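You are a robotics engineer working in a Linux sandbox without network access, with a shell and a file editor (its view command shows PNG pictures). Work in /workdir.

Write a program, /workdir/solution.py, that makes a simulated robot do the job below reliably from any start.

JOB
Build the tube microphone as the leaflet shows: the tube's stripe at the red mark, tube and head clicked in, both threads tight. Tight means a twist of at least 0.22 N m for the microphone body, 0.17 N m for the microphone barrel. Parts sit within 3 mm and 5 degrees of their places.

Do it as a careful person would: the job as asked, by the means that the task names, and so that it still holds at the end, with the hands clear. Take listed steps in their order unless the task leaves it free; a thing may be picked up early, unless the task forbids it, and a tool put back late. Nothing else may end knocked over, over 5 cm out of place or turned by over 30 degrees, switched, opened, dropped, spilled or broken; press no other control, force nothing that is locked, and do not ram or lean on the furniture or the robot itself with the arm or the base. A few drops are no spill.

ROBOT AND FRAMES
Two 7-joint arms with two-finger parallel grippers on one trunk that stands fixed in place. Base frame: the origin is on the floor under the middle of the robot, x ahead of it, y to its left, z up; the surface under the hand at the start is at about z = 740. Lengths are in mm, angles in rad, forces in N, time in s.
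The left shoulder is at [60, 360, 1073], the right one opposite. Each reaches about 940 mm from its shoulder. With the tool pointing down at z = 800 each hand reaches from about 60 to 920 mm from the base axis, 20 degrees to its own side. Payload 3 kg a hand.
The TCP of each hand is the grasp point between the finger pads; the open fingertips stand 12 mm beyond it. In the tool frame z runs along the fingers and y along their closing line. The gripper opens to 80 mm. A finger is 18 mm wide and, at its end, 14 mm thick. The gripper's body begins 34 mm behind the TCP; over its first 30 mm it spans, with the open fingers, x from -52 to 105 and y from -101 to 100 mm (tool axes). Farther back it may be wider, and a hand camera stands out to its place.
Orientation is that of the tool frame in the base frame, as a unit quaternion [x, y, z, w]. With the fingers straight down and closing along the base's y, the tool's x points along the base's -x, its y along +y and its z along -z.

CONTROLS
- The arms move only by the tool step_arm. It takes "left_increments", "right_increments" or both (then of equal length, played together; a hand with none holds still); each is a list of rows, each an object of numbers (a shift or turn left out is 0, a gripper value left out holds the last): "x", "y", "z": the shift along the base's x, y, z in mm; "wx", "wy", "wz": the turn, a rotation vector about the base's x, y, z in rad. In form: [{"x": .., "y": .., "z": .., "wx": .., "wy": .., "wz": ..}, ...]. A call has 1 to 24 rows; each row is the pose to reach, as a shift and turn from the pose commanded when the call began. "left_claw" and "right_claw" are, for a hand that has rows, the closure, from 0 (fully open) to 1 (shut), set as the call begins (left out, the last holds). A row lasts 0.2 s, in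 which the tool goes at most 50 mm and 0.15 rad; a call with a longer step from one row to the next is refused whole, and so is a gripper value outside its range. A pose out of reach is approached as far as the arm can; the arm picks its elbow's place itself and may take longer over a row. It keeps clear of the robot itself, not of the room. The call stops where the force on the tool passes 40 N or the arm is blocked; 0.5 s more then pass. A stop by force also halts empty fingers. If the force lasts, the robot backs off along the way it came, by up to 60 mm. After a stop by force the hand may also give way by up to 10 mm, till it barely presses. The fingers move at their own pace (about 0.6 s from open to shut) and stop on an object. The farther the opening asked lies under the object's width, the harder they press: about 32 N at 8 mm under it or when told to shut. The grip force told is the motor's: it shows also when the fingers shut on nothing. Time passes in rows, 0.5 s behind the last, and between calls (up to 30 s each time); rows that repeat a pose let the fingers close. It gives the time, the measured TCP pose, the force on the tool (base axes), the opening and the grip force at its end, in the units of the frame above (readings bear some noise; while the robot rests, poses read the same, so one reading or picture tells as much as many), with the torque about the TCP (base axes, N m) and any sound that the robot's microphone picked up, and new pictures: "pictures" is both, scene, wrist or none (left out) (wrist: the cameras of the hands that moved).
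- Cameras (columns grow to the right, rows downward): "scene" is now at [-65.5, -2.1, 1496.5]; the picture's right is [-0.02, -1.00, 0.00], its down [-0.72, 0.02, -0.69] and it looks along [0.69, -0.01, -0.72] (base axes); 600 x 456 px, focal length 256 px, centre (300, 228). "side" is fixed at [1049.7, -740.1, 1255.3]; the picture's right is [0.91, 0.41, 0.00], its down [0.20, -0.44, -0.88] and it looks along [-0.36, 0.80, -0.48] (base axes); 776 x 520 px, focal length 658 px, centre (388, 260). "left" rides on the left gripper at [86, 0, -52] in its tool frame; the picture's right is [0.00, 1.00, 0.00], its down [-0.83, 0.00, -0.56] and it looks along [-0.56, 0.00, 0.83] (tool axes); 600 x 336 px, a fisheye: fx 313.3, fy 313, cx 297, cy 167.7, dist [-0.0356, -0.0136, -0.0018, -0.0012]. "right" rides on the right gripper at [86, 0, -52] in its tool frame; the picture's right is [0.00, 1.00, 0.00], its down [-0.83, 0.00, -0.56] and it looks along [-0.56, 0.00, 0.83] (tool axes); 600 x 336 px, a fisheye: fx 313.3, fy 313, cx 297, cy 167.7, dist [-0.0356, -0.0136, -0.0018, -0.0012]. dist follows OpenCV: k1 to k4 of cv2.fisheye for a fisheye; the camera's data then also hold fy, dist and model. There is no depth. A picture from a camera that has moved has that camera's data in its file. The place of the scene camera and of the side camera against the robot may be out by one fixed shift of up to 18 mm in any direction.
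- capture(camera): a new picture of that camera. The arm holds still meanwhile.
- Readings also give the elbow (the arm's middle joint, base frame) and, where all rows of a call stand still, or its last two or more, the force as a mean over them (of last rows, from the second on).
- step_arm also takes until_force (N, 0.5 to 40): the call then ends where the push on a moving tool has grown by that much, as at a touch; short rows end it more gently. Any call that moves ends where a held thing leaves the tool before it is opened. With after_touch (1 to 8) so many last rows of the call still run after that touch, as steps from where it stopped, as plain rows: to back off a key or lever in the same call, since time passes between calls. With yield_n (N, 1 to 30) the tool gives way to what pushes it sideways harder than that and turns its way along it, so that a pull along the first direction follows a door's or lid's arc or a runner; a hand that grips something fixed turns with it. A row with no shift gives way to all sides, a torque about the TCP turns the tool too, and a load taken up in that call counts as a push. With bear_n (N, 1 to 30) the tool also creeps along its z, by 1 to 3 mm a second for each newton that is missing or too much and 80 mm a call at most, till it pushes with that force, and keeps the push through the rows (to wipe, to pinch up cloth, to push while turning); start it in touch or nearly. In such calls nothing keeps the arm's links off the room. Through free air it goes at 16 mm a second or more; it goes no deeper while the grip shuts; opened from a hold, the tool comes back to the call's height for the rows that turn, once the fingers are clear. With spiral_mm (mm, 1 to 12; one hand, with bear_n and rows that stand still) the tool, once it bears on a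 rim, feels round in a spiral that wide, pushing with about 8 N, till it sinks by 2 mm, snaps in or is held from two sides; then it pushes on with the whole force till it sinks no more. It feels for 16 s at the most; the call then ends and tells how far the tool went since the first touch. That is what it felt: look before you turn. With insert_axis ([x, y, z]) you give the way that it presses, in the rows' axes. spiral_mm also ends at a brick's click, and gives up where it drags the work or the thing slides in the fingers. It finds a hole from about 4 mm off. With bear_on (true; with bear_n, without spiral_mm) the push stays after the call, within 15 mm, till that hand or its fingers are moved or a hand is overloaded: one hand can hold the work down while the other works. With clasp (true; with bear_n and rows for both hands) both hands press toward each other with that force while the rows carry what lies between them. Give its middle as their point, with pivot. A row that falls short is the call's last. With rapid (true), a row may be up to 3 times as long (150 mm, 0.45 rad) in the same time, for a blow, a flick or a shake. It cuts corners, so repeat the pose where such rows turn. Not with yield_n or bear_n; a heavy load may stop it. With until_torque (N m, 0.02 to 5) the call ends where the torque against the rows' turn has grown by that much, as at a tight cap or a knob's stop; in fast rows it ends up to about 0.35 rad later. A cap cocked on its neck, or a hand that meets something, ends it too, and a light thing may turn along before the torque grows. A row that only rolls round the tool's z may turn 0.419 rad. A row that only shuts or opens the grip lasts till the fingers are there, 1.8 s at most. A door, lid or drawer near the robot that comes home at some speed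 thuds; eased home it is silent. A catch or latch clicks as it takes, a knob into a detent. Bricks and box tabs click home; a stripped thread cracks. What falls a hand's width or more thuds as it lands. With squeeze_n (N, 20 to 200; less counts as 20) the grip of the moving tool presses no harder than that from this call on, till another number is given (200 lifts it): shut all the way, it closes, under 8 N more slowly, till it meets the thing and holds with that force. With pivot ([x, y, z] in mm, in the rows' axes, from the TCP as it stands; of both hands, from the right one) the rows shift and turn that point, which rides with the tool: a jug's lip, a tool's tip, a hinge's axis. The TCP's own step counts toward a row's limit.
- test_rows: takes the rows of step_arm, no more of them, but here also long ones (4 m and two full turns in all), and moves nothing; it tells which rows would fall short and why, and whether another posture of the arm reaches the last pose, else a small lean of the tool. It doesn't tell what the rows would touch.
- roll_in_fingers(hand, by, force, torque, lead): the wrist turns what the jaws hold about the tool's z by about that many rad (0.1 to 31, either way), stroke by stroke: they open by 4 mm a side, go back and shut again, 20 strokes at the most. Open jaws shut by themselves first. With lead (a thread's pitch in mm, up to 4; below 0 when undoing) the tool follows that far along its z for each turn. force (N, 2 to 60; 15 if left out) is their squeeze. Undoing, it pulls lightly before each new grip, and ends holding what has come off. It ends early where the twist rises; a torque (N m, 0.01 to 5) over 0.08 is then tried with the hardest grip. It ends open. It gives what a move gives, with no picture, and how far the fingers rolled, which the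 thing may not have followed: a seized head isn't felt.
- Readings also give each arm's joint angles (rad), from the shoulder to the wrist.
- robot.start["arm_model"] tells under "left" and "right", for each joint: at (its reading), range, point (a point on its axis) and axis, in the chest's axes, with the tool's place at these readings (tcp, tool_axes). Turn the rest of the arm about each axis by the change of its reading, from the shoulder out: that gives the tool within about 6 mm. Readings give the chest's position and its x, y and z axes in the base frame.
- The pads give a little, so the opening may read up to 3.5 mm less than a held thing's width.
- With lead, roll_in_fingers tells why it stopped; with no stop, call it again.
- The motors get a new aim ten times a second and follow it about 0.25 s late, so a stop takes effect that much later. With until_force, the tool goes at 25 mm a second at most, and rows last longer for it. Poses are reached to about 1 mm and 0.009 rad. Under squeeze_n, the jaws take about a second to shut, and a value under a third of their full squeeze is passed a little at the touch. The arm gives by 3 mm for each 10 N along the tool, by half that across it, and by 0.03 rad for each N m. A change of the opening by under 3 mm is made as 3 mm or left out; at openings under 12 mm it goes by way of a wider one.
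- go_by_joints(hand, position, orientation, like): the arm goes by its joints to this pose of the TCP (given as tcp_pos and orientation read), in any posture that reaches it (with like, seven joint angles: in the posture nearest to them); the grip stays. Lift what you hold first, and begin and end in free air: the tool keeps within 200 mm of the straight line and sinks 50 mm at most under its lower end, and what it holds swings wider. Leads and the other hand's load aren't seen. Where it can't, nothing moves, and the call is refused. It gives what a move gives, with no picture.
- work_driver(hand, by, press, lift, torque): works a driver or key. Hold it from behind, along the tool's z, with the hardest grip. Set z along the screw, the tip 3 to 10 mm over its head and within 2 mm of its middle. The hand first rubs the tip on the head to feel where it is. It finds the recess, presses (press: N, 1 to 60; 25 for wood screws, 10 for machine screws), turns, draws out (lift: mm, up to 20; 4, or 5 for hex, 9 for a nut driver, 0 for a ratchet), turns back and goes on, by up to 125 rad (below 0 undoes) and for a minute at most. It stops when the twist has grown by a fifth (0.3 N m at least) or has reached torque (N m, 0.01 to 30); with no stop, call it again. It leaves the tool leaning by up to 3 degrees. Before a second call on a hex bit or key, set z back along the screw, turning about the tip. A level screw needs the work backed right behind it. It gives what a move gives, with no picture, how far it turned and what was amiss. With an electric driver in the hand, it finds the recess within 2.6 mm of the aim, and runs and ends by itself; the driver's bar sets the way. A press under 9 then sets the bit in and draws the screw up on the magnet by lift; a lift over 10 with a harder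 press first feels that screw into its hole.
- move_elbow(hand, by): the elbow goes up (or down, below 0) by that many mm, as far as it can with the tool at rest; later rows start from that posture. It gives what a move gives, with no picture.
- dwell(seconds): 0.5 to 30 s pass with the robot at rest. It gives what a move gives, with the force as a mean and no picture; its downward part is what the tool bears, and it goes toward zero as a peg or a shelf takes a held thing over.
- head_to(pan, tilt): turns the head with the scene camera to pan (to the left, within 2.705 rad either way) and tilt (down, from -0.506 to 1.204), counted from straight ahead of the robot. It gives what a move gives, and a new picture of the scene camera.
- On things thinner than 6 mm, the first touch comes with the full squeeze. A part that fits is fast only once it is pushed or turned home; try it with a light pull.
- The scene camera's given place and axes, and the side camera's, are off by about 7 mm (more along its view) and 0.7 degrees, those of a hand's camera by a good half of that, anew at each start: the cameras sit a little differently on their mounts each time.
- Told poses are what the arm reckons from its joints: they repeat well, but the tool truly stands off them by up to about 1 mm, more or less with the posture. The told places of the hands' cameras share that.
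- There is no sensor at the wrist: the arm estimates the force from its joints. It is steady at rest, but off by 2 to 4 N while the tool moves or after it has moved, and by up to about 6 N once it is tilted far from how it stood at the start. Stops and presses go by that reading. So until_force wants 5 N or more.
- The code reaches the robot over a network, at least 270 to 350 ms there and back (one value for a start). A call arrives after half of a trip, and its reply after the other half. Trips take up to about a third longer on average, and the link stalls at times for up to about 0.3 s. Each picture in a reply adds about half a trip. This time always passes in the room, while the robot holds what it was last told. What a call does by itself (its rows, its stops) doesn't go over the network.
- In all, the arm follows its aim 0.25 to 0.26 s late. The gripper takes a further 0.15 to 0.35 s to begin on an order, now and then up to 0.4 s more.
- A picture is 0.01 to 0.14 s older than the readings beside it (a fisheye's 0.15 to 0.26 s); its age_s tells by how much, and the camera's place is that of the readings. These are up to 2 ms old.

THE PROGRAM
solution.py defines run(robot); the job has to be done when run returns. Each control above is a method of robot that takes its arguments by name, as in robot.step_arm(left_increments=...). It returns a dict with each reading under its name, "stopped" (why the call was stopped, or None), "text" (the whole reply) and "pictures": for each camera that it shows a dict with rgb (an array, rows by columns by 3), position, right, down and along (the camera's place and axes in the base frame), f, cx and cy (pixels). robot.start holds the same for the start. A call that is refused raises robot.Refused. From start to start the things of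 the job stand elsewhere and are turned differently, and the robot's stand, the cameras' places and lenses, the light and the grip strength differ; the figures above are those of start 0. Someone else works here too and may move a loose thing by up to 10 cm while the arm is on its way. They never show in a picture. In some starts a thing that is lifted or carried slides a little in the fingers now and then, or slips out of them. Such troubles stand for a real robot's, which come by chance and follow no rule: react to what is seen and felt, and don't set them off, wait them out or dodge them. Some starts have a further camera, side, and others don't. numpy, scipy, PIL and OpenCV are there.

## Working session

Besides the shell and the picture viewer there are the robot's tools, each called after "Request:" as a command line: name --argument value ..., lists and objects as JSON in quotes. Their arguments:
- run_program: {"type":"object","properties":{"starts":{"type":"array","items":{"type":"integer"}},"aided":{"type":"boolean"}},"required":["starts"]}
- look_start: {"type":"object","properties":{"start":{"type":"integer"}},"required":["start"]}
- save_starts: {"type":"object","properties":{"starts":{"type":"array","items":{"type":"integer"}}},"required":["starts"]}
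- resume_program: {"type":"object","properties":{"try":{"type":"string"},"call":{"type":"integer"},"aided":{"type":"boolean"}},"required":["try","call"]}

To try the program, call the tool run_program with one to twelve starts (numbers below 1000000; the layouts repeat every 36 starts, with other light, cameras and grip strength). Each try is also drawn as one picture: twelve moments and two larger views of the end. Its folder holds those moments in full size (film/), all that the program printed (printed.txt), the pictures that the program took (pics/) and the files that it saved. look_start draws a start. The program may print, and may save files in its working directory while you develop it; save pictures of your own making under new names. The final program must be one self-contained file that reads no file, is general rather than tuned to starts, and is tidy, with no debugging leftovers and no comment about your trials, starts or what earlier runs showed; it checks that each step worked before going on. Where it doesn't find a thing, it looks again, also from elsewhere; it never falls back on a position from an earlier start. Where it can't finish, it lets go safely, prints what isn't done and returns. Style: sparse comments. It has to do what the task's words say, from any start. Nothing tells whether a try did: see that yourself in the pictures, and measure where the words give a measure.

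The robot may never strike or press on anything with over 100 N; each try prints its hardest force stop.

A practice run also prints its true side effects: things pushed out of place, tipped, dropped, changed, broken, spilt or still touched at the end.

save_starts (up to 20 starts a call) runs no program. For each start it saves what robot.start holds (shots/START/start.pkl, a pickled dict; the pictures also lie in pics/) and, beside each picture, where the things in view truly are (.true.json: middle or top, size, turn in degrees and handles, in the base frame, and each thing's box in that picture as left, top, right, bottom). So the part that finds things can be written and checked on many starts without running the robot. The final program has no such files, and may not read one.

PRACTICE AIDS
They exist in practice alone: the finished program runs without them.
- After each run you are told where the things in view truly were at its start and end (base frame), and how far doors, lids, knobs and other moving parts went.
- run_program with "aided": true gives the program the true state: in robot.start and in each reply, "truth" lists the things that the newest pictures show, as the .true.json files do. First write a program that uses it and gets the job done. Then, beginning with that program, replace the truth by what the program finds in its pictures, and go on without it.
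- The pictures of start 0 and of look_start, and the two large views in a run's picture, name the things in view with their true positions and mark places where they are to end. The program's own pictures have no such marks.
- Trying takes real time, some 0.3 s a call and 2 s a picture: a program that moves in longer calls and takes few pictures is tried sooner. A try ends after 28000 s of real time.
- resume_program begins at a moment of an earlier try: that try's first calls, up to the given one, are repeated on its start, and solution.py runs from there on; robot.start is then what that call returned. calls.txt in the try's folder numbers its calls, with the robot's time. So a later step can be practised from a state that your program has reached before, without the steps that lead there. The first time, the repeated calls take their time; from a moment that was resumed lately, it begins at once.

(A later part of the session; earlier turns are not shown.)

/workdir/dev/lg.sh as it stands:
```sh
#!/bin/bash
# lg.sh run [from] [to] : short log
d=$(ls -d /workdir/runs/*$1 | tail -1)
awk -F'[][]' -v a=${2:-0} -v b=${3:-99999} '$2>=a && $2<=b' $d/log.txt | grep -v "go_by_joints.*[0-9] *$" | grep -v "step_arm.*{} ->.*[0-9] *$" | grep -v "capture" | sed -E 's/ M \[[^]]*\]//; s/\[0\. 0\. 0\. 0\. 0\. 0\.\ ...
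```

Request:
run_program --starts '[144,145,147,148,150,151,152,153]' --aided true

```text
start 144: the program ran to its end; ended at 1094 s after 476 calls; force stops 1, the hardest at 42 N; side effects: none; picture: runs/022_start144/film.png
truly, at the start (base frame, mm): microphone foot middle [775.0, 28.0, 762.0], turned -165.0 degrees; shock washer middle [643.0, -176.0, 747.0], turned -14.0 degrees; tube damper ring middle [498.0, 58.0, 746.0], turned 52.0 degrees; pop shield middle [590.0, 332.0, 852.0], turned 90.0 degrees; microphone body middle [542.0, -238.0, 764.0], turned 93.0 degrees; microphone tube middle [656.0, 166.0, 756.0], turned -23.0 degrees; microphone barrel middle [692.0, -355.0, 766.0], turned 154.0 degrees; capsule head middle [532.0, 222.0, 760.0], turned -154.0 degrees; leaflet middle [356.0, -42.0, 873.0], turned 90.0 degrees; drum head middle [440.0, -655.0, 809.0], turned -90.0 degrees
truly, at the end (base frame, mm): microphone foot middle [679.0, -10.0, 762.0], turned -168.0 degrees; shock washer middle [709.0, -4.0, 766.0], turned -2.0 degrees; tube damper ring middle [708.0, -5.0, 844.0], turned 59.0 degrees; pop shield middle [627.0, -21.0, 871.0], turned 11.0 degrees; microphone body middle [708.0, -4.0, 797.0], turned -67.0 degrees; microphone tube middle [708.0, -4.0, 843.0], turned -67.0 degrees; microphone barrel middle [708.0, -4.0, 851.0], turned -83.0 degrees; capsule head middle [708.0, -5.0, 928.0], turned -30.0 degrees; drum head middle [440.0, -655.0, 809.0], turned -90.0 degrees
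[48] Trouble with the foot: the foot isn't where it was set down.
[130] Trouble with the washer: the foot isn't where it was.
[476] The microphone is built.
[476] calls 476 real 1287

start 145: the program ran to its end; ended at 1339 s after 616 calls; force stops 0; side effects: none; picture: runs/022_start145/film.png
truly, at the start (base frame, mm): microphone foot middle [753.0, 7.0, 762.0], turned -158.0 degrees; shock washer middle [668.0, -393.0, 747.0], turned -153.0 degrees; tube damper ring middle [492.0, 207.0, 746.0], turned 101.0 degrees; pop shield middle [590.0, 282.0, 852.0], turned 90.0 degrees; microphone body middle [598.0, -80.0, 764.0], turned -50.0 degrees; microphone tube middle [690.0, 137.0, 756.0], turned -44.0 degrees; microphone barrel middle [687.0, -202.0, 766.0], turned 160.0 degrees; capsule head middle [759.0, 164.0, 765.0], turned -96.0 degrees; leaflet middle [367.0, -62.0, 873.0], turned 92.0 degrees
truly, at the end (base frame, mm): microphone foot middle [703.0, 4.0, 762.0], turned 101.0 degrees; shock washer middle [709.0, -25.0, 766.0], turned -169.0 degrees; tube damper ring middle [707.0, -27.0, 870.0], turned 101.0 degrees; pop shield middle [693.0, 55.0, 871.0], turned 101.0 degrees; microphone body middle [709.0, -25.0, 797.0], turned -122.0 degrees; microphone tube middle [709.0, -25.0, 843.0], turned -121.0 degrees; microphone barrel middle [709.0, -25.0, 851.0], turned -77.0 degrees; capsule head middle [709.0, -26.0, 928.0], turned 14.0 degrees; drum head middle [440.0, -705.0, 809.0], turned -90.0 degrees
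[35] Trouble with the foot: the foot isn't where it was.
[222] Trouble with the body: the foot isn't where it was.
[369] Trouble with the ring: the ring doesn't sit in its place.
[416] Trouble with the ring: the ring isn't to be seen.
[616] The microphone is built.
[616] calls 616 real 1492

start 147: the program ran to its end; ended at 954 s after 420 calls; force stops 1, the hardest at 42 N; side effects: none; picture: runs/022_start147/film.png
truly, at the start (base frame, mm): microphone foot middle [852.0, -262.0, 762.0], turned 180.0 degrees; shock washer middle [630.0, -247.0, 747.0], turned 70.0 degrees; tube damper ring middle [752.0, 222.0, 746.0], turned 68.0 degrees; pop shield middle [590.0, 332.0, 852.0], turned 90.0 degrees; microphone body middle [649.0, -13.0, 764.0], turned 39.0 degrees; microphone tube middle [589.0, 117.0, 756.0], turned 115.0 degrees; microphone barrel middle [794.0, -8.0, 766.0], turned -177.0 degrees; capsule head middle [449.0, 326.0, 765.0], turned -52.0 degrees; leaflet middle [363.0, -35.0, 873.0], turned 93.0 degrees
truly, at the end (base frame, mm): microphone foot middle [598.0, -120.0, 762.0], turned -2.0 degrees; shock washer middle [569.0, -119.0, 766.0], turned 82.0 degrees; tube damper ring middle [568.0, -118.0, 844.0], turned 1.0 degrees; pop shield middle [650.0, -122.0, 871.0], turned -2.0 degrees; microphone body middle [568.0, -119.0, 797.0], turned -67.0 degrees; microphone tube middle [568.0, -119.0, 843.0], turned -66.0 degrees; microphone barrel middle [568.0, -119.0, 851.0], turned 54.0 degrees; capsule head middle [569.0, -119.0, 928.0], turned 12.0 degrees; drum head middle [440.0, -655.0, 809.0], turned -90.0 degrees
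[44] Trouble with the foot: the foot isn't where it was set down.
[420] The microphone is built.
[420] calls 420 real 1157

start 148: the program ran to its end; ended at 1055 s after 486 calls; force stops 1, the hardest at 42 N; side effects: none; picture: runs/022_start148/film.png
truly, at the start (base frame, mm): microphone foot middle [816.0, 110.0, 762.0], turned -10.0 degrees; shock washer middle [566.0, -84.0, 747.0], turned -119.0 degrees; tube damper ring middle [519.0, 222.0, 746.0], turned -53.0 degrees; pop shield middle [590.0, 432.0, 852.0], turned 90.0 degrees; microphone body middle [783.0, -122.0, 764.0], turned 177.0 degrees; microphone tube middle [765.0, 266.0, 756.0], turned 137.0 degrees; microphone barrel middle [625.0, 90.0, 766.0], turned -77.0 degrees; capsule head middle [508.0, 360.0, 765.0], turned 168.0 degrees; leaflet middle [365.0, 48.0, 873.0], turned 90.0 degrees; drum head middle [440.0, -555.0, 809.0], turned -90.0 degrees
truly, at the end (base frame, mm): microphone foot middle [719.0, -1.0, 762.0], turned 58.0 degrees; shock washer middle [703.0, -27.0, 766.0], turned -105.0 degrees; tube damper ring middle [703.0, -26.0, 844.0], turned -98.0 degrees; pop shield middle [746.0, 43.0, 871.0], turned 58.0 degrees; microphone body middle [703.0, -27.0, 797.0], turned 21.0 degrees; microphone tube middle [703.0, -27.0, 843.0], turned 23.0 degrees; microphone barrel middle [703.0, -27.0, 851.0], turned -83.0 degrees; capsule head middle [703.0, -26.0, 928.0], turned 45.0 degrees; drum head middle [440.0, -555.0, 809.0], turned -90.0 degrees
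[154] Trouble with the tube: there is no room to turn the right wrist.
[154] Trouble with the tube: there is no room to turn the right wrist.
[154] Trouble with the tube: there is no room to turn the right wrist.
[175] Trouble with the tube: go_by_joints was refused: it found no way there; nothing moved.
[215] Trouble with the tube: the tube has slipped out of the fingers.
[485] The microphone is built.
[485] calls 485 real 1279

start 150: the program ran to its end; ended at 968 s after 423 calls; force stops 0; side effects: none; picture: runs/022_start150/film.png
truly, at the start (base frame, mm): microphone foot middle [646.0, 101.0, 762.0], turned 89.0 degrees; shock washer middle [494.0, 227.0, 747.0], turned -143.0 degrees; tube damper ring middle [589.0, -139.0, 746.0], turned 165.0 degrees; pop shield middle [710.0, -382.0, 852.0], turned -90.0 degrees; microphone body middle [440.0, -57.0, 764.0], turned -83.0 degrees; microphone tube middle [705.0, -91.0, 756.0], turned -123.0 degrees; microphone barrel middle [445.0, 113.0, 766.0], turned 99.0 degrees; capsule head middle [506.0, -150.0, 765.0], turned -169.0 degrees; leaflet middle [913.0, 36.0, 873.0], turned -96.0 degrees
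truly, at the end (base frame, mm): microphone foot middle [645.0, 101.0, 762.0], turned 88.0 degrees; shock washer middle [644.0, 71.0, 766.0], turned -153.0 degrees; tube damper ring middle [644.0, 70.0, 844.0], turned 180.0 degrees; pop shield middle [647.0, 153.0, 871.0], turned 88.0 degrees; microphone body middle [644.0, 71.0, 797.0], turned 33.0 degrees; microphone tube middle [644.0, 71.0, 843.0], turned 33.0 degrees; microphone barrel middle [644.0, 71.0, 851.0], turned 77.0 degrees; capsule head middle [644.0, 70.0, 928.0], turned -50.0 degrees
[133] Trouble with the tube: go_by_joints was refused: it found no way there; nothing moved.
[133] Trouble with the tube: go_by_joints was refused: it found no way there; nothing moved.
[133] Trouble with the tube: go_by_joints was refused: it found no way there; nothing moved.
[152] Trouble with the tube: go_by_joints was refused: it found no way there; nothing moved.
[361] Trouble with the shield: the shield doesn't go on.
[373] Trouble with the shield: the shield doesn't go on.
[384] Trouble with the shield: the shield doesn't go on.
[419] The microphone is built.
[419] calls 419 real 1295

start 151: the program ran to its end; ended at 1224 s after 513 calls; force stops 1, the hardest at 42 N; side effects: tm shield is still touched; picture: runs/022_start151/film.png
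truly, at the start (base frame, mm): microphone foot middle [654.0, -41.0, 762.0], turned -5.0 degrees; shock washer middle [695.0, 171.0, 747.0], turned -116.0 degrees; tube damper ring middle [578.0, 211.0, 746.0], turned 127.0 degrees; pop shield middle [590.0, 432.0, 852.0], turned 90.0 degrees; microphone body middle [598.0, -182.0, 764.0], turned -84.0 degrees; microphone tube middle [803.0, 258.0, 756.0], turned -50.0 degrees; microphone barrel middle [675.0, -285.0, 766.0], turned 127.0 degrees; capsule head middle [636.0, 360.0, 769.0], turned -1.0 degrees; leaflet middle [382.0, 10.0, 873.0], turned 94.0 degrees; drum head middle [440.0, -555.0, 809.0], turned -90.0 degrees
truly, at the end (base frame, mm): microphone foot middle [653.0, -41.0, 762.0], turned -6.0 degrees; shock washer middle [623.0, -38.0, 766.0], turned -137.0 degrees; tube damper ring middle [624.0, -38.0, 844.0], turned 55.0 degrees; pop shield middle [748.0, -69.0, 881.0], turned -90.0 degrees; microphone body middle [623.0, -38.0, 797.0], turned 19.0 degrees; microphone tube middle [623.0, -38.0, 843.0], turned 18.0 degrees; microphone barrel middle [623.0, -38.0, 851.0], turned -84.0 degrees; capsule head middle [623.0, -38.0, 928.0], turned -58.0 degrees; leaflet middle [382.0, 10.0, 873.0], turned 94.0 degrees
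[190] Trouble with the barrel: the barrel isn't where it was.
[403] Trouble with the shield: the shield doesn't go on.
[414] Trouble with the shield: the shield doesn't go on.
[425] Trouble with the shield: the shield doesn't go on.
[450] Trouble with the shield: the shield doesn't go on.
[461] Trouble with the shield: the shield doesn't go on.
[472] Trouble with the shield: the shield doesn't go on.
[483] Trouble with the shield: the shield doesn't go on.
[494] Trouble with the shield: the shield doesn't go on.
[494] Stopped: the shield couldn't be put in place.
[513] Stopped: there is no room to set the shield down.
[513] Not fitted: shield.
[513] calls 513 real 1653

start 152: the program ran to its end; ended at 1239 s after 575 calls; force stops 0; side effects: none; picture: runs/022_start152/film.png
truly, at the start (base frame, mm): microphone foot middle [508.0, -121.0, 762.0], turned 147.0 degrees; shock washer middle [505.0, -303.0, 747.0], turned -9.0 degrees; tube damper ring middle [750.0, -115.0, 746.0], turned 121.0 degrees; pop shield middle [710.0, -582.0, 852.0], turned -90.0 degrees; microphone body middle [590.0, 93.0, 764.0], turned -17.0 degrees; microphone tube middle [587.0, -287.0, 756.0], turned -5.0 degrees; microphone barrel middle [739.0, 8.0, 766.0], turned -12.0 degrees; capsule head middle [611.0, -478.0, 765.0], turned 167.0 degrees
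truly, at the end (base frame, mm): microphone foot middle [506.0, -119.0, 762.0], turned 135.0 degrees; shock washer middle [527.0, -140.0, 766.0], turned 7.0 degrees; tube damper ring middle [528.0, -141.0, 844.0], turned 166.0 degrees; pop shield middle [469.0, -82.0, 871.0], turned -45.0 degrees; microphone body middle [527.0, -140.0, 797.0], turned 146.0 degrees; microphone tube middle [527.0, -140.0, 843.0], turned 145.0 degrees; microphone barrel middle [527.0, -140.0, 851.0], turned -93.0 degrees; capsule head middle [527.0, -140.0, 928.0], turned -105.0 degrees; leaflet middle [541.0, 690.0, 873.0], turned 90.0 degrees
[107] Trouble with the body: the foot isn't where it was.
[220] Trouble with the tube: the tube doesn't click in.
[247] Trouble with the tube: go_by_joints was refused: it found no way there; nothing moved.
[272] Trouble with the tube: go_by_joints was refused: it found no way there; nothing moved.
[329] Trouble with the tube: the tube doesn't click in.
[394] Trouble with the ring: the ring has slipped out of the fingers.
[559] Trouble with the shield: the shield doesn't go on.
[573] The microphone is built.
[573] calls 573 real 1617

start 153: the program ran to its end; ended at 1223 s after 561 calls; force stops 0; side effects: none; picture: runs/022_start153/film.png
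truly, at the start (base frame, mm): microphone foot middle [768.0, 1.0, 762.0], turned -86.0 degrees; shock washer middle [677.0, -182.0, 747.0], turned 158.0 degrees; tube damper ring middle [754.0, -157.0, 746.0], turned -82.0 degrees; pop shield middle [590.0, 332.0, 852.0], turned 90.0 degrees; microphone body middle [542.0, -41.0, 764.0], turned 86.0 degrees; microphone tube middle [801.0, 160.0, 756.0], turned -35.0 degrees; microphone barrel middle [593.0, -328.0, 766.0], turned 76.0 degrees; capsule head middle [748.0, 295.0, 765.0], turned -139.0 degrees; leaflet middle [368.0, -16.0, 873.0], turned 89.0 degrees; drum head middle [440.0, -655.0, 809.0], turned -90.0 degrees
truly, at the end (base frame, mm): microphone foot middle [709.0, -25.0, 762.0], turned -88.0 degrees; shock washer middle [677.0, -182.0, 747.0], turned 158.0 degrees; tube damper ring middle [754.0, -157.0, 746.0], turned -82.0 degrees; pop shield middle [590.0, 332.0, 852.0], turned 90.0 degrees; microphone body middle [542.0, -41.0, 764.0], turned 86.0 degrees; microphone tube middle [801.0, 160.0, 756.0], turned -35.0 degrees; microphone barrel middle [593.0, -328.0, 766.0], turned 76.0 degrees; capsule head middle [748.0, 295.0, 765.0], turned -139.0 degrees; drum head middle [440.0, -655.0, 809.0], turned -90.0 degrees
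[48] Trouble with the foot: the foot isn't where it was set down.
[121] Trouble with the foot: the foot isn't where it was set down.
[194] Trouble with the foot: the foot isn't where it was set down.
[267] Trouble with the foot: the foot isn't where it was set down.
[340] Trouble with the foot: the foot isn't where it was set down.
[413] Trouble with the foot: the foot isn't where it was set down.
[486] Trouble with the foot: the foot isn't where it was set down.
[559] Trouble with the foot: the foot isn't where it was set down.
[559] Stopped: the foot couldn't be put in place.
[561] Not fitted: washer, body, tube, ring, barrel, head, shield.
[561] calls 561 real 1067
```

```bash
cd /workdir/dev; for s in 144 147 153; do echo == $s; W=230 ./lg.sh 022_start$s 28 50 | grep -v choose; done; echo; W=230 ./lg.sh 022_start153 50 125 | grep -v choose;  grep -h "fit foot sight\|sight_work" ../runs/022*/log.txt | awk '{print $3,$4,$5}' | sort | uniq -c | awk '{printf "%s %s %s x%s; ", $2,$3,$4,$1}'
```

```text
== 144
[30] spot tube True [648.51 145.9 757.55] hd 68 tilt 96
[30] CHECKPOINT foot
[30] foot_move [775.75 28.71 740. ] hd -165 tilt 0 -> [680. -20. 740.] hd -150 tilt 0 left 0.38
[31] t86 step_arm left {'left_claw': 0.68} -> [654. 160.6 865.6] F [0.2 0.5 0.1] w 25.5 0.0 
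[33] fit foot sight 0.62 at [774.85 28.1 739.98] moved [ 1.03 0.35 -0.02] [0. 0. 0.02]
[36] fit foot sight 0.72 at [774.58 27.37 739.96] moved [ 0.45 0.63 -0.04] [ 0. -0. -0.03]
[40] t100 step_arm left [ 1.64 -5.96 -24.22 0. 0. 0. ] {'until_force': 12} -> [803.7 36.5 775.4] F [ 1.2 -0.2 0.3] w 25.5 0.1 
[41] t102 step_arm left {'left_claw': 1.0} -> [803.4 36.5 775.1] F [-1.7 -0.5 1. ] w 9.7 29.0 
[45] t108 step_arm left [ 0. 0. -16. 0. 0. 0.] {'until_force': 15} -> [707.5 -1.8 788.7] F [ 2. 3.3 -12.9] w 9.2 28.7 stopped in row 3 (left hand): felt; 
[46] t110 step_arm left {'left_claw': 0.68} -> [706.4 -4. 788.9] F [ 0.4 -0.3 -0.1] w 25.3 0.2 
[48] fit foot sight 0.23 at [682.51 -5.58 739.99] moved [-6.92 -9.34 -0.01] [ 0. 0. -17.33]
[48] PRINT Trouble with the foot: the foot isn't where it was set down.
== 147
[29] fit foot sight 0.87 at [ 851.85 -263.04 739.98] moved [ 0.02 -0.37 -0.02] [0. 0. 0.2]
[32] fit foot sight 0.79 at [ 851.63 -262.71 740.14] moved [ 0.22 -0.33 0.14] [-0. 0. -0.08]
[36] t95 step_arm right [ 4.37 4.38 -24.22 0. 0. 0. ] {'until_force': 12} -> [ 882.8 -262.4 774.4] F [-0.4 0. 0.2] w 26.4 0.1 
[37] t96 step_arm right {'right_claw': 1.0} -> [ 882.9 -262.5 774.9] F [0.4 0.5 0.2] w 9.4 45.2 
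[41] t106 step_arm right [ 0. 0. -16. 0. 0. 0.] {'until_force': 15} -> [ 650.5 -119.5 783.6] F [ -1.6 0.8 -13.8] w 9.4 44.4 stopped in row 4 (right hand): felt; 
[42] t107 step_arm right {'right_claw': 0.68} -> [ 651.6 -120.1 783.9] F [-0.2 -0.5 0.5] w 25.2 0.1 
[44] fit foot sight 0.14 at [ 623.35 -112.07 740. ] moved [-3.96 -7.53 0. ] [ 0. 0. -8.23]
[44] PRINT Trouble with the foot: the foot isn't where it was set down.
== 153
[29] spot tube True [803.24 181.49 757.83] hd -95 tilt 96
[29] CHECKPOINT foot
[29] foot_move [767.29 1.75 740. ] hd -85 tilt 0 -> [680. 20. 740.] hd 150 tilt 0 left 0.00
[30] t87 step_arm left {'left_claw': 0.68} -> [800.8 168. 866.3] F [ 0.4 -0.1 0.4] w 25.9 0.0 
[33] fit foot sight 0.71 at [767.73 1.1 739.96] moved [ 0.69 0.39 -0.04] [ 0. 0. -0.06]
[36] fit foot sight 0.75 at [767.94 0.9 739.95] moved [ 0.21 0.19 -0.05] [-0. 0. -0.08]
[40] t103 step_arm left [ -0. 0. -25. 0. 0. 0.] {'until_force': 12} -> [766. 30.8 772.7] F [-0.9 -0.6 0.7] w 25.9 0.1 
[41] t105 step_arm left {'left_claw': 1.0} -> [765.8 30.7 772.7] F [-0.9 -0.1 0.8] w 9.6 28.6 
[45] t114 step_arm left [ 0. 0. -16. 0. 0. 0.] {'until_force': 15} -> [707.1 5.3 779.2] F [-5. 3.8 -5.3] w 9.2 28.9 stopped in row 4 (left hand): felt; 
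[46] t116 step_arm left {'left_claw': 0.68} -> [707.2 5.3 779.4] F [-0.2 -0.5 0.5] w 25.5 0.1 
[48] fit foot sight 0.15 at [678.62 16.93 740. ] moved [-0.9 4.22 0. ] [-0. 0. 6.58]
[48] PRINT Trouble with the foot: the foot isn't where it was set down.

[71] best foot q 0.65 [719.33 -20.38 740. ] hd -66 tilt 0
[100] best tube q 0.42 [802.97 181.87 758.03] hd -95 tilt 96
[100] spot tube True [803.1 181.83 757.77] hd -95 tilt 96
[100] foot_move [719.33 -20.38 740. ] hd -66 tilt 0 -> [680. 20. 740.] hd 150 tilt 0 right 0.00
[103] t249 step_arm right {'right_claw': 0.68} -> [ 399.9 -519.9 1130.2] F [ 0.2 0.7 -0.6] w 25.9 0.1 
[106] fit foot sight 0.84 at [718.66 -21.34 739.96] moved [ 0.62 -1. -0.04] [0. 0. 0.13]
[109] fit foot sight 0.71 at [717.74 -21.99 740.01] moved [ 0.22 -1.11 0.01] [ 0. -0. 0.16]
[113] t264 step_arm right [ 0. -0. -25. 0. 0. 0.] {'until_force': 12} -> [705.5 6. 772.6] F [0. 1.2 1.4] w 25.9 0.1 
[114] t266 step_arm right {'right_claw': 1.0} -> [705.5 6. 772.8] F [-0.3 1.4 1.4] w 9.6 29.2 
[118] t275 step_arm right [ 0. 0. -16. 0. 0. 0.] {'until_force': 15} -> [705.2 4.9 790.4] F [ -1. 1.1 -11.9] w 9.2 28.6 stopped in row 3 (right hand): felt; 
[119] t277 step_arm right {'right_claw': 0.68} -> [705.4 5.2 790.6] F [-0.9 1.6 -0.7] w 25.2 0.1 
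[121] fit foot sight 0.20 at [678.21 18.28 740. ] moved [-0.04 0.93 0. ] [ 0. -0. 5.78]
[121] PRINT Trouble with the foot: the foot isn't where it was set down.
foot sight 0.13 x1; foot sight 0.14 x1; foot sight 0.15 x1; foot sight 0.16 x1; foot sight 0.18 x2; foot sight 0.19 x1; foot sight 0.20 x2; foot sight 0.21 x1; foot sight 0.23 x1; foot sight 0.56 x1; foot sight 0.62 x1; foot sight 0.68 x3; foot sight 0.69 x1; foot sight 0.71 x3; foot sight 0.72 x1; foot sight 0.73 x2; foot sight 0.74 x2; foot sight 0.75 x1; foot sight 0.76 x5; foot sight 0.77 x1; foot sight 0.79 x2; foot sight 0.81 x1; foot sight 0.82 x1; foot sight 0.84 x1; foot sight 0.85 x1; foot sight 0.87 x2; foot sight 0.89 x1; group sight_work 0.13 x1; group sight_work 0.27 x2; group sight_work 0.42 x1; group sight_work 0.51 x1; group sight_work 0.54 x1; group sight_work 0.58 x2; group sight_work 0.59 x1; group sight_work 0.60 x3; group sight_work 0.62 x1; group sight_work 0.63 x2; group sight_work 0.64 x4; group sight_work 0.65 x4; group sight_work 0.66 x9; group sight_work 0.67 x8; group sight_work 0.68 x15; group sight_work 0.69 x9; group sight_work 0.70 x15; group sight_work 0.71 x8; group sight_work 0.72 x15; group sight_work 0.73 x12; group sight_work 0.74 x11; group sight_work 0.75 x17; group sight_work 0.76 x21; group sight_work 0.77 x9; group sight_work 0.78 x16; group sight_work 0.79 x11; group sight_work 0.80 x11; group sight_work 0.81 x6; group sight_work 0.82 x4; group sight_work 0.83 x4; group sight_work 0.84 x5; group sight_work 0.85 x1; group sight_work 0.86 x3; group sight_work 0.87 x6; group sight_work 0.88 x3; group sight_work 0.89 x2; group sight_work 0.90 x2; group sight_work 0.91 x2; group sight_work 0.93 x3; group sight_work 0.94 x1; 
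```

```bash
cd /workdir/dev; f(){ awk -F'[][]' -v a=$2 -v b=$3 '$2>=a && $2<=b' ../runs/022_start$1/log.txt | grep -v "choose\|capture\|go_by" | sed -E 's/\[0\. 0\. 0\. 0\. 0\. 0\.\] //; s/ +/ /g' | cut -c1-200; }; for s in 144 147 153 148 145; do echo == $s; grep "foot_move\|best foot" ../runs/022_start$s/log.txt | head -5; for n in $(grep "claw': 1.0.* w 9\.[0-9] " ../runs/022_start$s/log.txt | head -2 | sed 's/].*//; s/\[//'); do [ $n -lt 180 ] && f $s $n $((n+4)); done; done
```

```text
== 144
[24]    best foot q 0.67 [775.75  28.71 740.  ] hd -165 tilt 0
[30]    foot_move [775.75  28.71 740.  ] hd -165 tilt 0 -> [680. -20. 740.] hd -150 tilt 0 left 0.38
[100]    foot_move None
[155]    best foot q 0.60 [679.71  -9.21 740.  ] hd -168 tilt 0
[41] t102 step_arm left {'left_claw': 1.0} -> [803.4 36.5 775.1] F [-1.7 -0.5 1. ] M [0.19 0.05 0.1 ] w 9.7 29.0 
[42] t102 step_arm left [ 0. 0. 12. 0. 0. 0.] {} -> [802.5 36.3 776.7] F [ 0.3 -0.6 -20.3] M [ 0.17 -0.4 -0.03] w 9.7 29.3 
[43] t104 step_arm left [-48.77 -20.14 0.02 0. 0. 0.13] {} -> [755.7 15.7 788.1] F [ 3.5 -2.1 -16.1] M [-0.1 -0.02 0.02] w 9.4 28.2 
[44] t106 step_arm left [-48.77 -20.14 0.02 0. 0. 0.13] {} -> [708.5 -2.1 788.7] F [ 6.3 1.6 -13.7] M [ 0.15 0.12 -0.07] w 9.2 29.2 
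[45] t108 step_arm left [ 0. 0. -16. 0. 0. 0.] {'until_force': 15} -> [707.5 -1.8 788.7] F [ 2. 3.3 -12.9] M [-0.02 0.13 -0.11] w 9.2 28.7 stopped in row 3 (left hand): the force on the tool changed b
== 147
[24]    best foot q 0.65 [ 851.87 -263.4   740.  ] hd 180 tilt 0
[26]    foot_move [ 851.87 -263.4   740.  ] hd 180 tilt 0 -> [ 620. -120.  740.] hd 180 tilt 0 right 1.08
[67]    best foot q 0.60 [ 665.57 -143.36  740.  ] hd -63 tilt 0
[93]    foot_move [ 665.57 -143.36  740.  ] hd -63 tilt 0 -> [ 600. -120.  740.] hd 0 tilt 0 left 0.00
[114]    foot_move None
[37] t96 step_arm right {'right_claw': 1.0} -> [ 882.9 -262.5 774.9] F [0.4 0.5 0.2] M [ 0.02 0.24 -0.13] w 9.4 45.2 
[38] t98 step_arm right [ 0. 0. 12. 0. 0. 0.] {} -> [ 881.2 -262.7 775.8] F [ -1.1 0.2 -18.6] M [-0.13 -0.14 -0.17] w 9.4 45.0 
[39] t101 step_arm right [-107.94 91.3 -0.07 -0. 0. -0.03] {} -> [ 775.6 -170.5 782.9] F [ 3. 0.3 -15.4] M [ 0.15 0.26 -0.07] w 9.1 45.0 
[40] t104 step_arm right [-123.69 51.4 -0.07 -0. 0. 0.03] {} -> [ 650.5 -120.5 786.1] F [ -1. -1.7 -18.8] M [ 0.44 0.48 -0.04] w 9.4 45.4 
[41] t106 step_arm right [ 0. 0. -16. 0. 0. 0.] {'until_force': 15} -> [ 650.5 -119.5 783.6] F [ -1.6 0.8 -13.8] M [ 0.01 0.46 -0.22] w 9.4 44.4 stopped in row 4 (right hand): the force on the tool ch
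[107] t244 step_arm left {'left_claw': 1.0} -> [ 651.4 -116.9 773.1] F [-0.5 0.2 0.8] M [ 0.08 -0.3 0.22] w 9.6 45.2 
[108] t245 step_arm left [ 0. 0. 12. 0. 0. 0.] {} -> [ 648.9 -115. 775.6] F [ 1. -0.8 -18.8] M [0.37 0.24 0.17] w 9.6 45.0 
[109] t247 step_arm left [-57.52 -10.23 -0.06 0. 0. 0.56] {} -> [ 592.6 -127. 784. ] F [ 1.1 -1.4 -20.9] M [0.53 0.67 0.25] w 9.6 45.0 
[110] t249 step_arm left [-23.28 6.63 -0.06 0. 0. 0.54] {} -> [ 569.8 -119.6 784.1] F [ 0.6 0.1 -20.1] M [0.01 0.44 0.08] w 9.6 45.4 
[111] t251 step_arm left [ 0. 0. -16. 0. 0. 0.] {'until_force': 15} -> [ 569.9 -120.8 773.6] F [ 0.2 1.2 -9.8] M [-0.18 0.64 0.29] w 9.6 44.6 
== 153
[24]    best foot q 0.63 [767.29   1.75 740.  ] hd -85 tilt 0
[29]    foot_move [767.29   1.75 740.  ] hd -85 tilt 0 -> [680.  20. 740.] hd 150 tilt 0 left 0.00
[71]    best foot q 0.65 [719.33 -20.38 740.  ] hd -66 tilt 0
[100]    foot_move [719.33 -20.38 740.  ] hd -66 tilt 0 -> [680.  20. 740.] hd 150 tilt 0 right 0.00
[145]    best foot q 0.65 [718.26 -20.92 740.  ] hd -66 tilt 0
[41] t105 step_arm left {'left_claw': 1.0} -> [765.8 30.7 772.7] F [-0.9 -0.1 0.8] M [ 0.17 -0.17 0.05] w 9.6 28.6 
[42] t106 step_arm left [ 0. 0. 12. 0. 0. 0.] {} -> [763.9 31.5 775. ] F [ -1.2 -1.4 -19.1] M [ 0.81 0.11 -0.23] w 9.6 29.0 
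[43] t109 step_arm left [-29.72 -13.05 0.02 -0. -0. -1.09] {} -> [736.4 17.6 780.4] F [ 0.7 1.6 -14.5] M [ 0.26 0.04 -0.04] w 9.2 28.9 
[44] t112 step_arm left [-29.72 -13.05 0.02 -0. -0. -1.09] {} -> [706.9 4.9 780.1] F [ -0.3 1.9 -14.1] M [ 0.25 0.35 -0.13] w 9.2 28.8 
[45] t114 step_arm left [ 0. 0. -16. 0. 0. 0.] {'until_force': 15} -> [707.1 5.3 779.2] F [-5. 3.8 -5.3] M [ 0.18 0.02 -0.07] w 9.2 28.9 stopped in row 4 (left hand): the force on the tool changed by 
[114] t266 step_arm right {'right_claw': 1.0} -> [705.5 6. 772.8] F [-0.3 1.4 1.4] M [-0.12 -0.02 0.07] w 9.6 29.2 
[115] t267 step_arm right [ 0. -0. 12. 0. 0. 0.] {} -> [703.8 4.3 775.3] F [ -0.2 0.8 -18.6] M [ 0.27 0.27 -0.07] w 9.6 29.1 
[116] t270 step_arm right [ 0.31 -0.37 -0.01 0. -0. -1.26] {} -> [706.8 6.9 788.7] F [ 2.2 6.1 -10.5] M [-0.23 -0.1 0.17] w 9.2 28.9 
[117] t273 step_arm right [ 0.31 -0.37 -0.01 0. -0. -1.26] {} -> [706.5 5.3 790.4] F [ 0.3 -0.3 0.3] M [-0.08 -0.02 0.12] w 9.2 29.2 
[118] t275 step_arm right [ 0. 0. -16. 0. 0. 0.] {'until_force': 15} -> [705.2 4.9 790.4] F [ -1. 1.1 -11.9] M [-0.1 0.08 0.02] w 9.2 28.6 stopped in row 3 (right hand): the force on the tool changed 
== 148
[24]    best foot q 0.57 [815.21 110.4  740.  ] hd -10 tilt 0
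[29]    foot_move [815.21 110.4  740.  ] hd -10 tilt 0 -> [720.   0. 740.] hd 60 tilt 0 left 0.00
[47]    foot_move None
[40] t99 step_arm left {'left_claw': 1.0} -> [786.1 115.4 773. ] F [ 0.9 -0.3 0.1] M [-0.2 -0.17 0.17] w 9.7 36.2 
[41] t100 step_arm left [ 0. 0. 12. 0. 0. 0.] {} -> [783.6 116.4 774.7] F [ 0.9 -1.1 -17.7] M [ 0.09 0.09 -0.06] w 9.7 36.0 
[42] t102 step_arm left [-12.61 -84.01 -0.01 0. 0. 0.69] {} -> [772.8 32.2 782.8] F [ -0.1 0.1 -20.8] M [-0.52 0.41 0.04] w 9.7 35.8 
[43] t105 step_arm left [-69.1 -56.52 -0.01 0. 0. 0.52] {} -> [704.2 -26.1 784.5] F [ -0.1 1.3 -20.9] M [-0.86 0.19 -0.07] w 9.7 36.3 
[44] t107 step_arm left [ 0. 0. -16. 0. 0. 0.] {'until_force': 15} -> [704.7 -25.9 773.7] F [ -1.2 -0.5 -10.9] M [-0.5 0.28 0.18] w 9.7 35.6 
== 145
[24]    best foot q 0.59 [752.01   7.96 740.  ] hd -158 tilt 0
[29]    foot_move [752.01   7.96 740.  ] hd -158 tilt 0 -> [680.   0. 740.] hd 150 tilt 0 left 0.38
[58]    best foot q 0.64 [831.88   0.4  740.  ] hd -159 tilt 0
[87]    foot_move [831.88   0.4  740.  ] hd -159 tilt 0 -> [680.   0. 740.] hd 150 tilt 0 left 1.46
[105]    foot_move None
[98] t226 step_arm left {'left_claw': 1.0} -> [859.7 10.5 776.6] F [-1.4 0. 1.1] M [-0.37 0.01 -0.03] w 9.2 44.7 
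[99] t227 step_arm left [ 0. 0. 12. 0. 0. -0.] {} -> [859.5 10.9 778.8] F [ -5.8 -2.3 -18.6] M [-0.56 -0.19 -0.3 ] w 9.2 45.6 
[100] t229 step_arm left [-76.47 -12.97 -0.05 0. 0. -0.44] {} -> [784.2 -4.1 784. ] F [ 0. -2.4 -14.2] M [ 0.04 -0.01 0.28] w 9.2 44.9 
[101] t231 step_arm left [-76.47 -12.97 -0.05 0. 0. -0.44] {} -> [707.9 -15.4 788.8] F [ -0.6 -2.4 -15.7] M [-0.03 -0.18 0.15] w 9.2 44.6 
[102] t233 step_arm left [ 0. 0. -16. 0. 0. 0.] {'until_force': 15} -> [709.4 -14.2 782.1] F [ 0.8 -1. -12.6] M [-0.27 -0.16 0.5 ] w 9.2 45.1 stopped in row 4 (left hand): the force on the tool change
```

```bash
cd /workdir/dev; python3 sv.py c3 r022_start144 48 130 r022_start147 44 r022_start153 48 r022_start145 35 222
```

```text
(no output)
```

View /tmp/a.png

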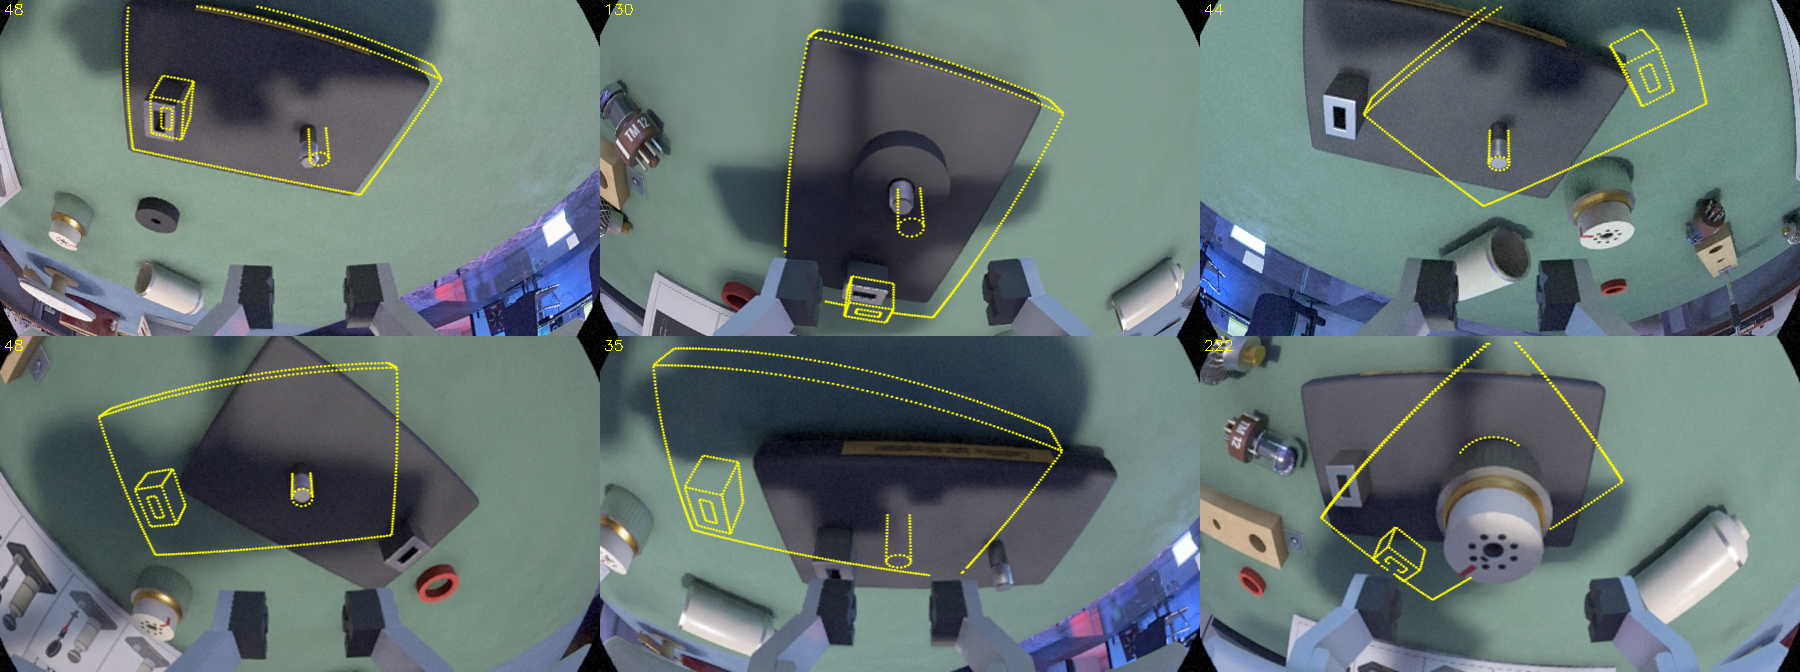

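```bash
cd /workdir/dev; f(){ awk -F'[][]' -v a=$2 -v b=$3 '$2>=a && $2<=b' ../runs/022_start$1/log.txt | grep -v "choose\|capture\|go_by" | sed -E 's/\[0\. 0\. 0\. 0\. 0\. 0\.\] //; s/ +/ /g' | cut -c1-${W:-330}; }; f 145 160 222; echo; f 152 76 107; echo; grep -h "tighten" ../runs/022*/log.txt | cut -c1-260; f 144 71 130 | grep "fit\|best\|height\|PRINT"
```

```text
[160] t388 roll_in_fingers left {'by': 15.71, 'force': 15, 'torque': 0.35, 'lead': 1.5} -> [711.7 -24.9 794.4] F [-0.9 -0.4 0.7] M [-0.2 0. 0.25] w 65.5 0.1 fingers rolled: 15.708 strokes: 7
[161] t437 roll_in_fingers left {'by': 15.71, 'force': 15, 'torque': 0.35, 'lead': 1.5} -> [711.6 -26. 792.8] F [-0.9 -0.5 -0.9] M [ 0.05 -0.09 0.16] w 65.9 0.0 fingers rolled: 9.146 strokes: 6 stopped: the twist at the wrist rose to the torque asked for
[162] t438 step_arm left {} -> [711.6 -26. 792.7] F [-1. -0.5 -0.9] M [ 0.05 -0.09 0.16] w 65.9 0.1 
[168] t447 step_arm left {'left_claw': 1.0} -> [711.3 -25.3 792.7] F [ 0.7 -2.2 0. ] M [-0.12 1.36 0.04] w 51.8 45.2 
[209] t497 step_arm left {'left_claw': 0.15} -> [711.4 -25.9 793.2] F [-0.4 1.3 0. ] M [-0.41 -0.01 0.1 ] w 68.1 0.2 
[209] tighten left False [0.16, 0.15, 0.12, 0.11, 0.18, -0.14, 0.08, -0.07, 0.28, 0.14, 0.0, 0.46, 0.4, 0.04, 0.47, 0.36, 0.07, 0.02, 0.45, 0.12, 0.39, 0.4, 0.44, 0.03, 0.19, 0.29, 0.56, 0.3, 0.31, 0.27, 0.17, 0.27, 0.29, 0.13, 0.2, 0.27, 0.05, 0.29, 0.08, 0.4, 0.11, 0.65, 0.15, 0.18, 0.14]
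[210] t510 roll_in_fingers left {'by': 6.28, 'force': 15, 'torque': 0.35, 'lead': 1.5} -> [711.5 -24.8 792.2] F [-1.2 -0.5 1.8] M [-0.18 -0.19 0.18] w 65.9 0.0 fingers rolled: 0.017 strokes: 2 stopped: the twist at the wrist rose to the torque asked for
[211] t511 step_arm left {} -> [711.5 -24.8 792.2] F [-1.1 -0.5 1.9] M [-0.19 -0.19 0.18] w 65.9 0.0 
[217] t519 step_arm left {'left_claw': 1.0} -> [711.3 -24.8 792.2] F [-1. 1.3 2.8] M [0.36 0.48 0.36] w 51.8 45.1 
[220] t523 step_arm left {'left_claw': 0.15} -> [711.8 -24.6 792. ] F [-1.4 -0.4 -0.2] M [-0.06 -0.15 0.1 ] w 67.7 0.1 
[220] tighten left True [0.22, 0.03, 0.1, 0.27, 0.21, 0.76, 0.64]
[221] t524 step_arm left [ 0.58 0.15 60. 0. 0. 0. ] {} -> [712. -24.5 852.5] F [-0.7 1.1 1.6] M [-0.36 -0.08 0.09] w 67.7 0.0 
[222] fit group sight_work 0.13 at [686.03 -7.38 740.07] moved [-0.16 0.9 -0.01] [-0. -0. -0.23]
[222] PRINT Trouble with the body: the foot isn't where it was.

[76] t270 step_arm right [ 0. 0. 0. 0.01 -0. 0.8 ] {} -> [ 530.5 -141.1 793.2] F [-1.2 0.2 -2.1] M [-0.13 -0.22 0.16] w 65.7 0.0 
[82] t278 step_arm right {'right_claw': 1.0} -> [ 531. -140.8 793.7] F [-0.7 -0.7 0.2] M [-0.97 -0.11 0.07] w 51.4 33.0 
[105] t308 step_arm right {'right_claw': 0.16} -> [ 529.6 -141.3 792.2] F [ 0.2 0.3 -0.2] M [-0.1 -0.16 0.05] w 67.0 0.0 
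[105] tighten right True [0.13, 0.24, 0.23, 0.23, 0.15, 0.31, 0.18, 0.15, 0.3, 0.5, 0.45, 0.52, 0.17, 0.24, 0.45, 0.38, 0.52, 0.4, 0.63, 0.22, 0.39, 0.58, 0.74, 0.53, 0.61, 0.4, 0.54]
[106] t310 step_arm right [ 0.78 -0.33 59.99 0. 0. 0. ] {} -> [ 531.2 -140.9 853.3] F [-0.9 -0.7 -1.2] M [0.07 0.09 0.09] w 67.0 0.0 
[107] fit group sight_work 0.27 at [ 507.71 -117.42 741.52] moved [-0.51 2.25 0.03] [-0. 0. -2.14]
[107] PRINT Trouble with the body: the foot isn't where it was.

[202]    tighten right True [-0.02, 0.04, -0.05, -0.02, 0.0, 0.28, 0.5, 0.49]
[367]    tighten left True [0.03, 0.14, 0.11, 0.06, -0.03, 0.36, 0.33, 0.31, 0.31, 0.5, 0.76]
[209]    tighten left False [0.16, 0.15, 0.12, 0.11, 0.18, -0.14, 0.08, -0.07, 0.28, 0.14, 0.0, 0.46, 0.4, 0.04, 0.47, 0.36, 0.07, 0.02, 0.45, 0.12, 0.39, 0.4, 0.44, 0.03, 0.19, 0.29, 0.56, 0.3, 0.31, 0.27, 0.17, 0.27, 0.29, 0.13, 0.2, 0.27, 0.05, 0.29, 0.08, 
[220]    tighten left True [0.22, 0.03, 0.1, 0.27, 0.21, 0.76, 0.64]
[269]    tighten right True [-0.12, -0.11, -0.11, -0.13, -0.18, 0.51, 0.31]
[535]    tighten left True [0.19, 0.04, 0.12, 0.19, 0.01, 0.38, 0.45, 0.5, 0.41, 0.41, 1.13]
[178]    tighten right True [-0.15, 0.1, 0.04, 0.01, 0.06, 0.34, 0.55, 0.5]
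[334]    tighten right True [0.02, -0.02, -0.07, -0.2, -0.17, 0.0, -0.01, 0.08, 0.14, 0.08, 0.23, 0.22, 0.18, 0.29, 0.55, 0.66]
[110]    tighten right True [0.16, 0.03, 0.02, -0.01, 0.05, 0.75, 0.78]
[396]    tighten left True [-0.09, -0.01, 0.11, 0.1, -0.01, 0.23, 0.25, 0.37, 0.59, 0.65]
[98]    tighten left True [0.14, 0.22, 0.1, 0.08, 0.17, 0.56, 0.55, 0.78, 0.81]
[279]    tighten right True [-0.02, 0.02, 0.0, -0.04, 0.04, 0.29, 0.22, 0.13, 0.25, 0.17, 0.46, 0.55]
[94]    tighten left True [0.16, 0.07, 0.09, 0.04, 0.04, 0.28, 0.37, 0.41, 0.08, -0.07, 0.54, 0.26, 0.65, 0.57]
[275]    tighten left True [0.0, -0.02, -0.05, -0.08, -0.1, 0.08, 0.15, 0.15, 0.25, 0.34, 0.46, 0.64]
[105]    tighten right True [0.13, 0.24, 0.23, 0.23, 0.15, 0.31, 0.18, 0.15, 0.3, 0.5, 0.45, 0.52, 0.17, 0.24, 0.45, 0.38, 0.52, 0.4, 0.63, 0.22, 0.39, 0.58, 0.74, 0.53, 0.61, 0.4, 0.54]
[154]    tighten right True [0.13, 0.09, 0.14, 0.13, 0.19, 0.63, 0.67]
[475]    tighten left True [-0.11, -0.06, -0.08, -0.06, -0.12, 0.24, 0.24, 0.28, 0.17, 0.24, 0.53]
[100] best tube q 0.45 [648.97 145.75 757.98] hd 70 tilt 96
[119] fit washer <genexpr> 0.76 at [707.49 -4.25 826.63] moved [-0.58 -0.01 0.21] [-0. -0. 0.]
[119] fit washer <genexpr> 0.78 at [707.16 -4.43 826.45] moved [-0.96 -0.02 0.39] [ 0. -0.29 0. ]
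[119] fit group sight_work 0.42 at [680.68 -12.61 753.15] moved [ 2.62 -0.66 -0.01] [-0. 0. -2.02]
[121] fit washer <genexpr> 0.74 at [710.33 -6.85 809.23] moved [-0.05 -0.03 0.02] [ 0. -0. 0.]
[121] fit washer <genexpr> 0.77 at [709.96 -7.04 809.04] moved [-0.46 -0.03 0.2 ] [ 0. -0.31 0. ]
[121] fit group sight_work 0.51 at [681.16 -13.91 753.17] moved [ 0.48 -1.29 0.02] [ 0. -0. -0.03]
[123] fit washer <genexpr> 0.72 at [709.98 -7.44 802.37] moved [-0.05 -0.01 0.02] [ 0. -0. 0.]
[123] fit washer <genexpr> 0.74 at [709.79 -7.53 802.27] moved [-0.25 -0.01 0.12] [ 0. -0.17 0. ]
[123] fit group sight_work 0.60 at [681.08 -14.05 753.17] moved [-0.08 -0.15 -0. ] [ 0. -0. 0.01]
[125] height right washer 12.2
[126] height right washer -13.8
[130] fit group sight_work 0.27 at [680.58 -12.98 753.17] moved [-0.5 1.07 0. ] [ 0. -0. -0.13]
[130] PRINT Trouble with the washer: the foot isn't where it was.
```

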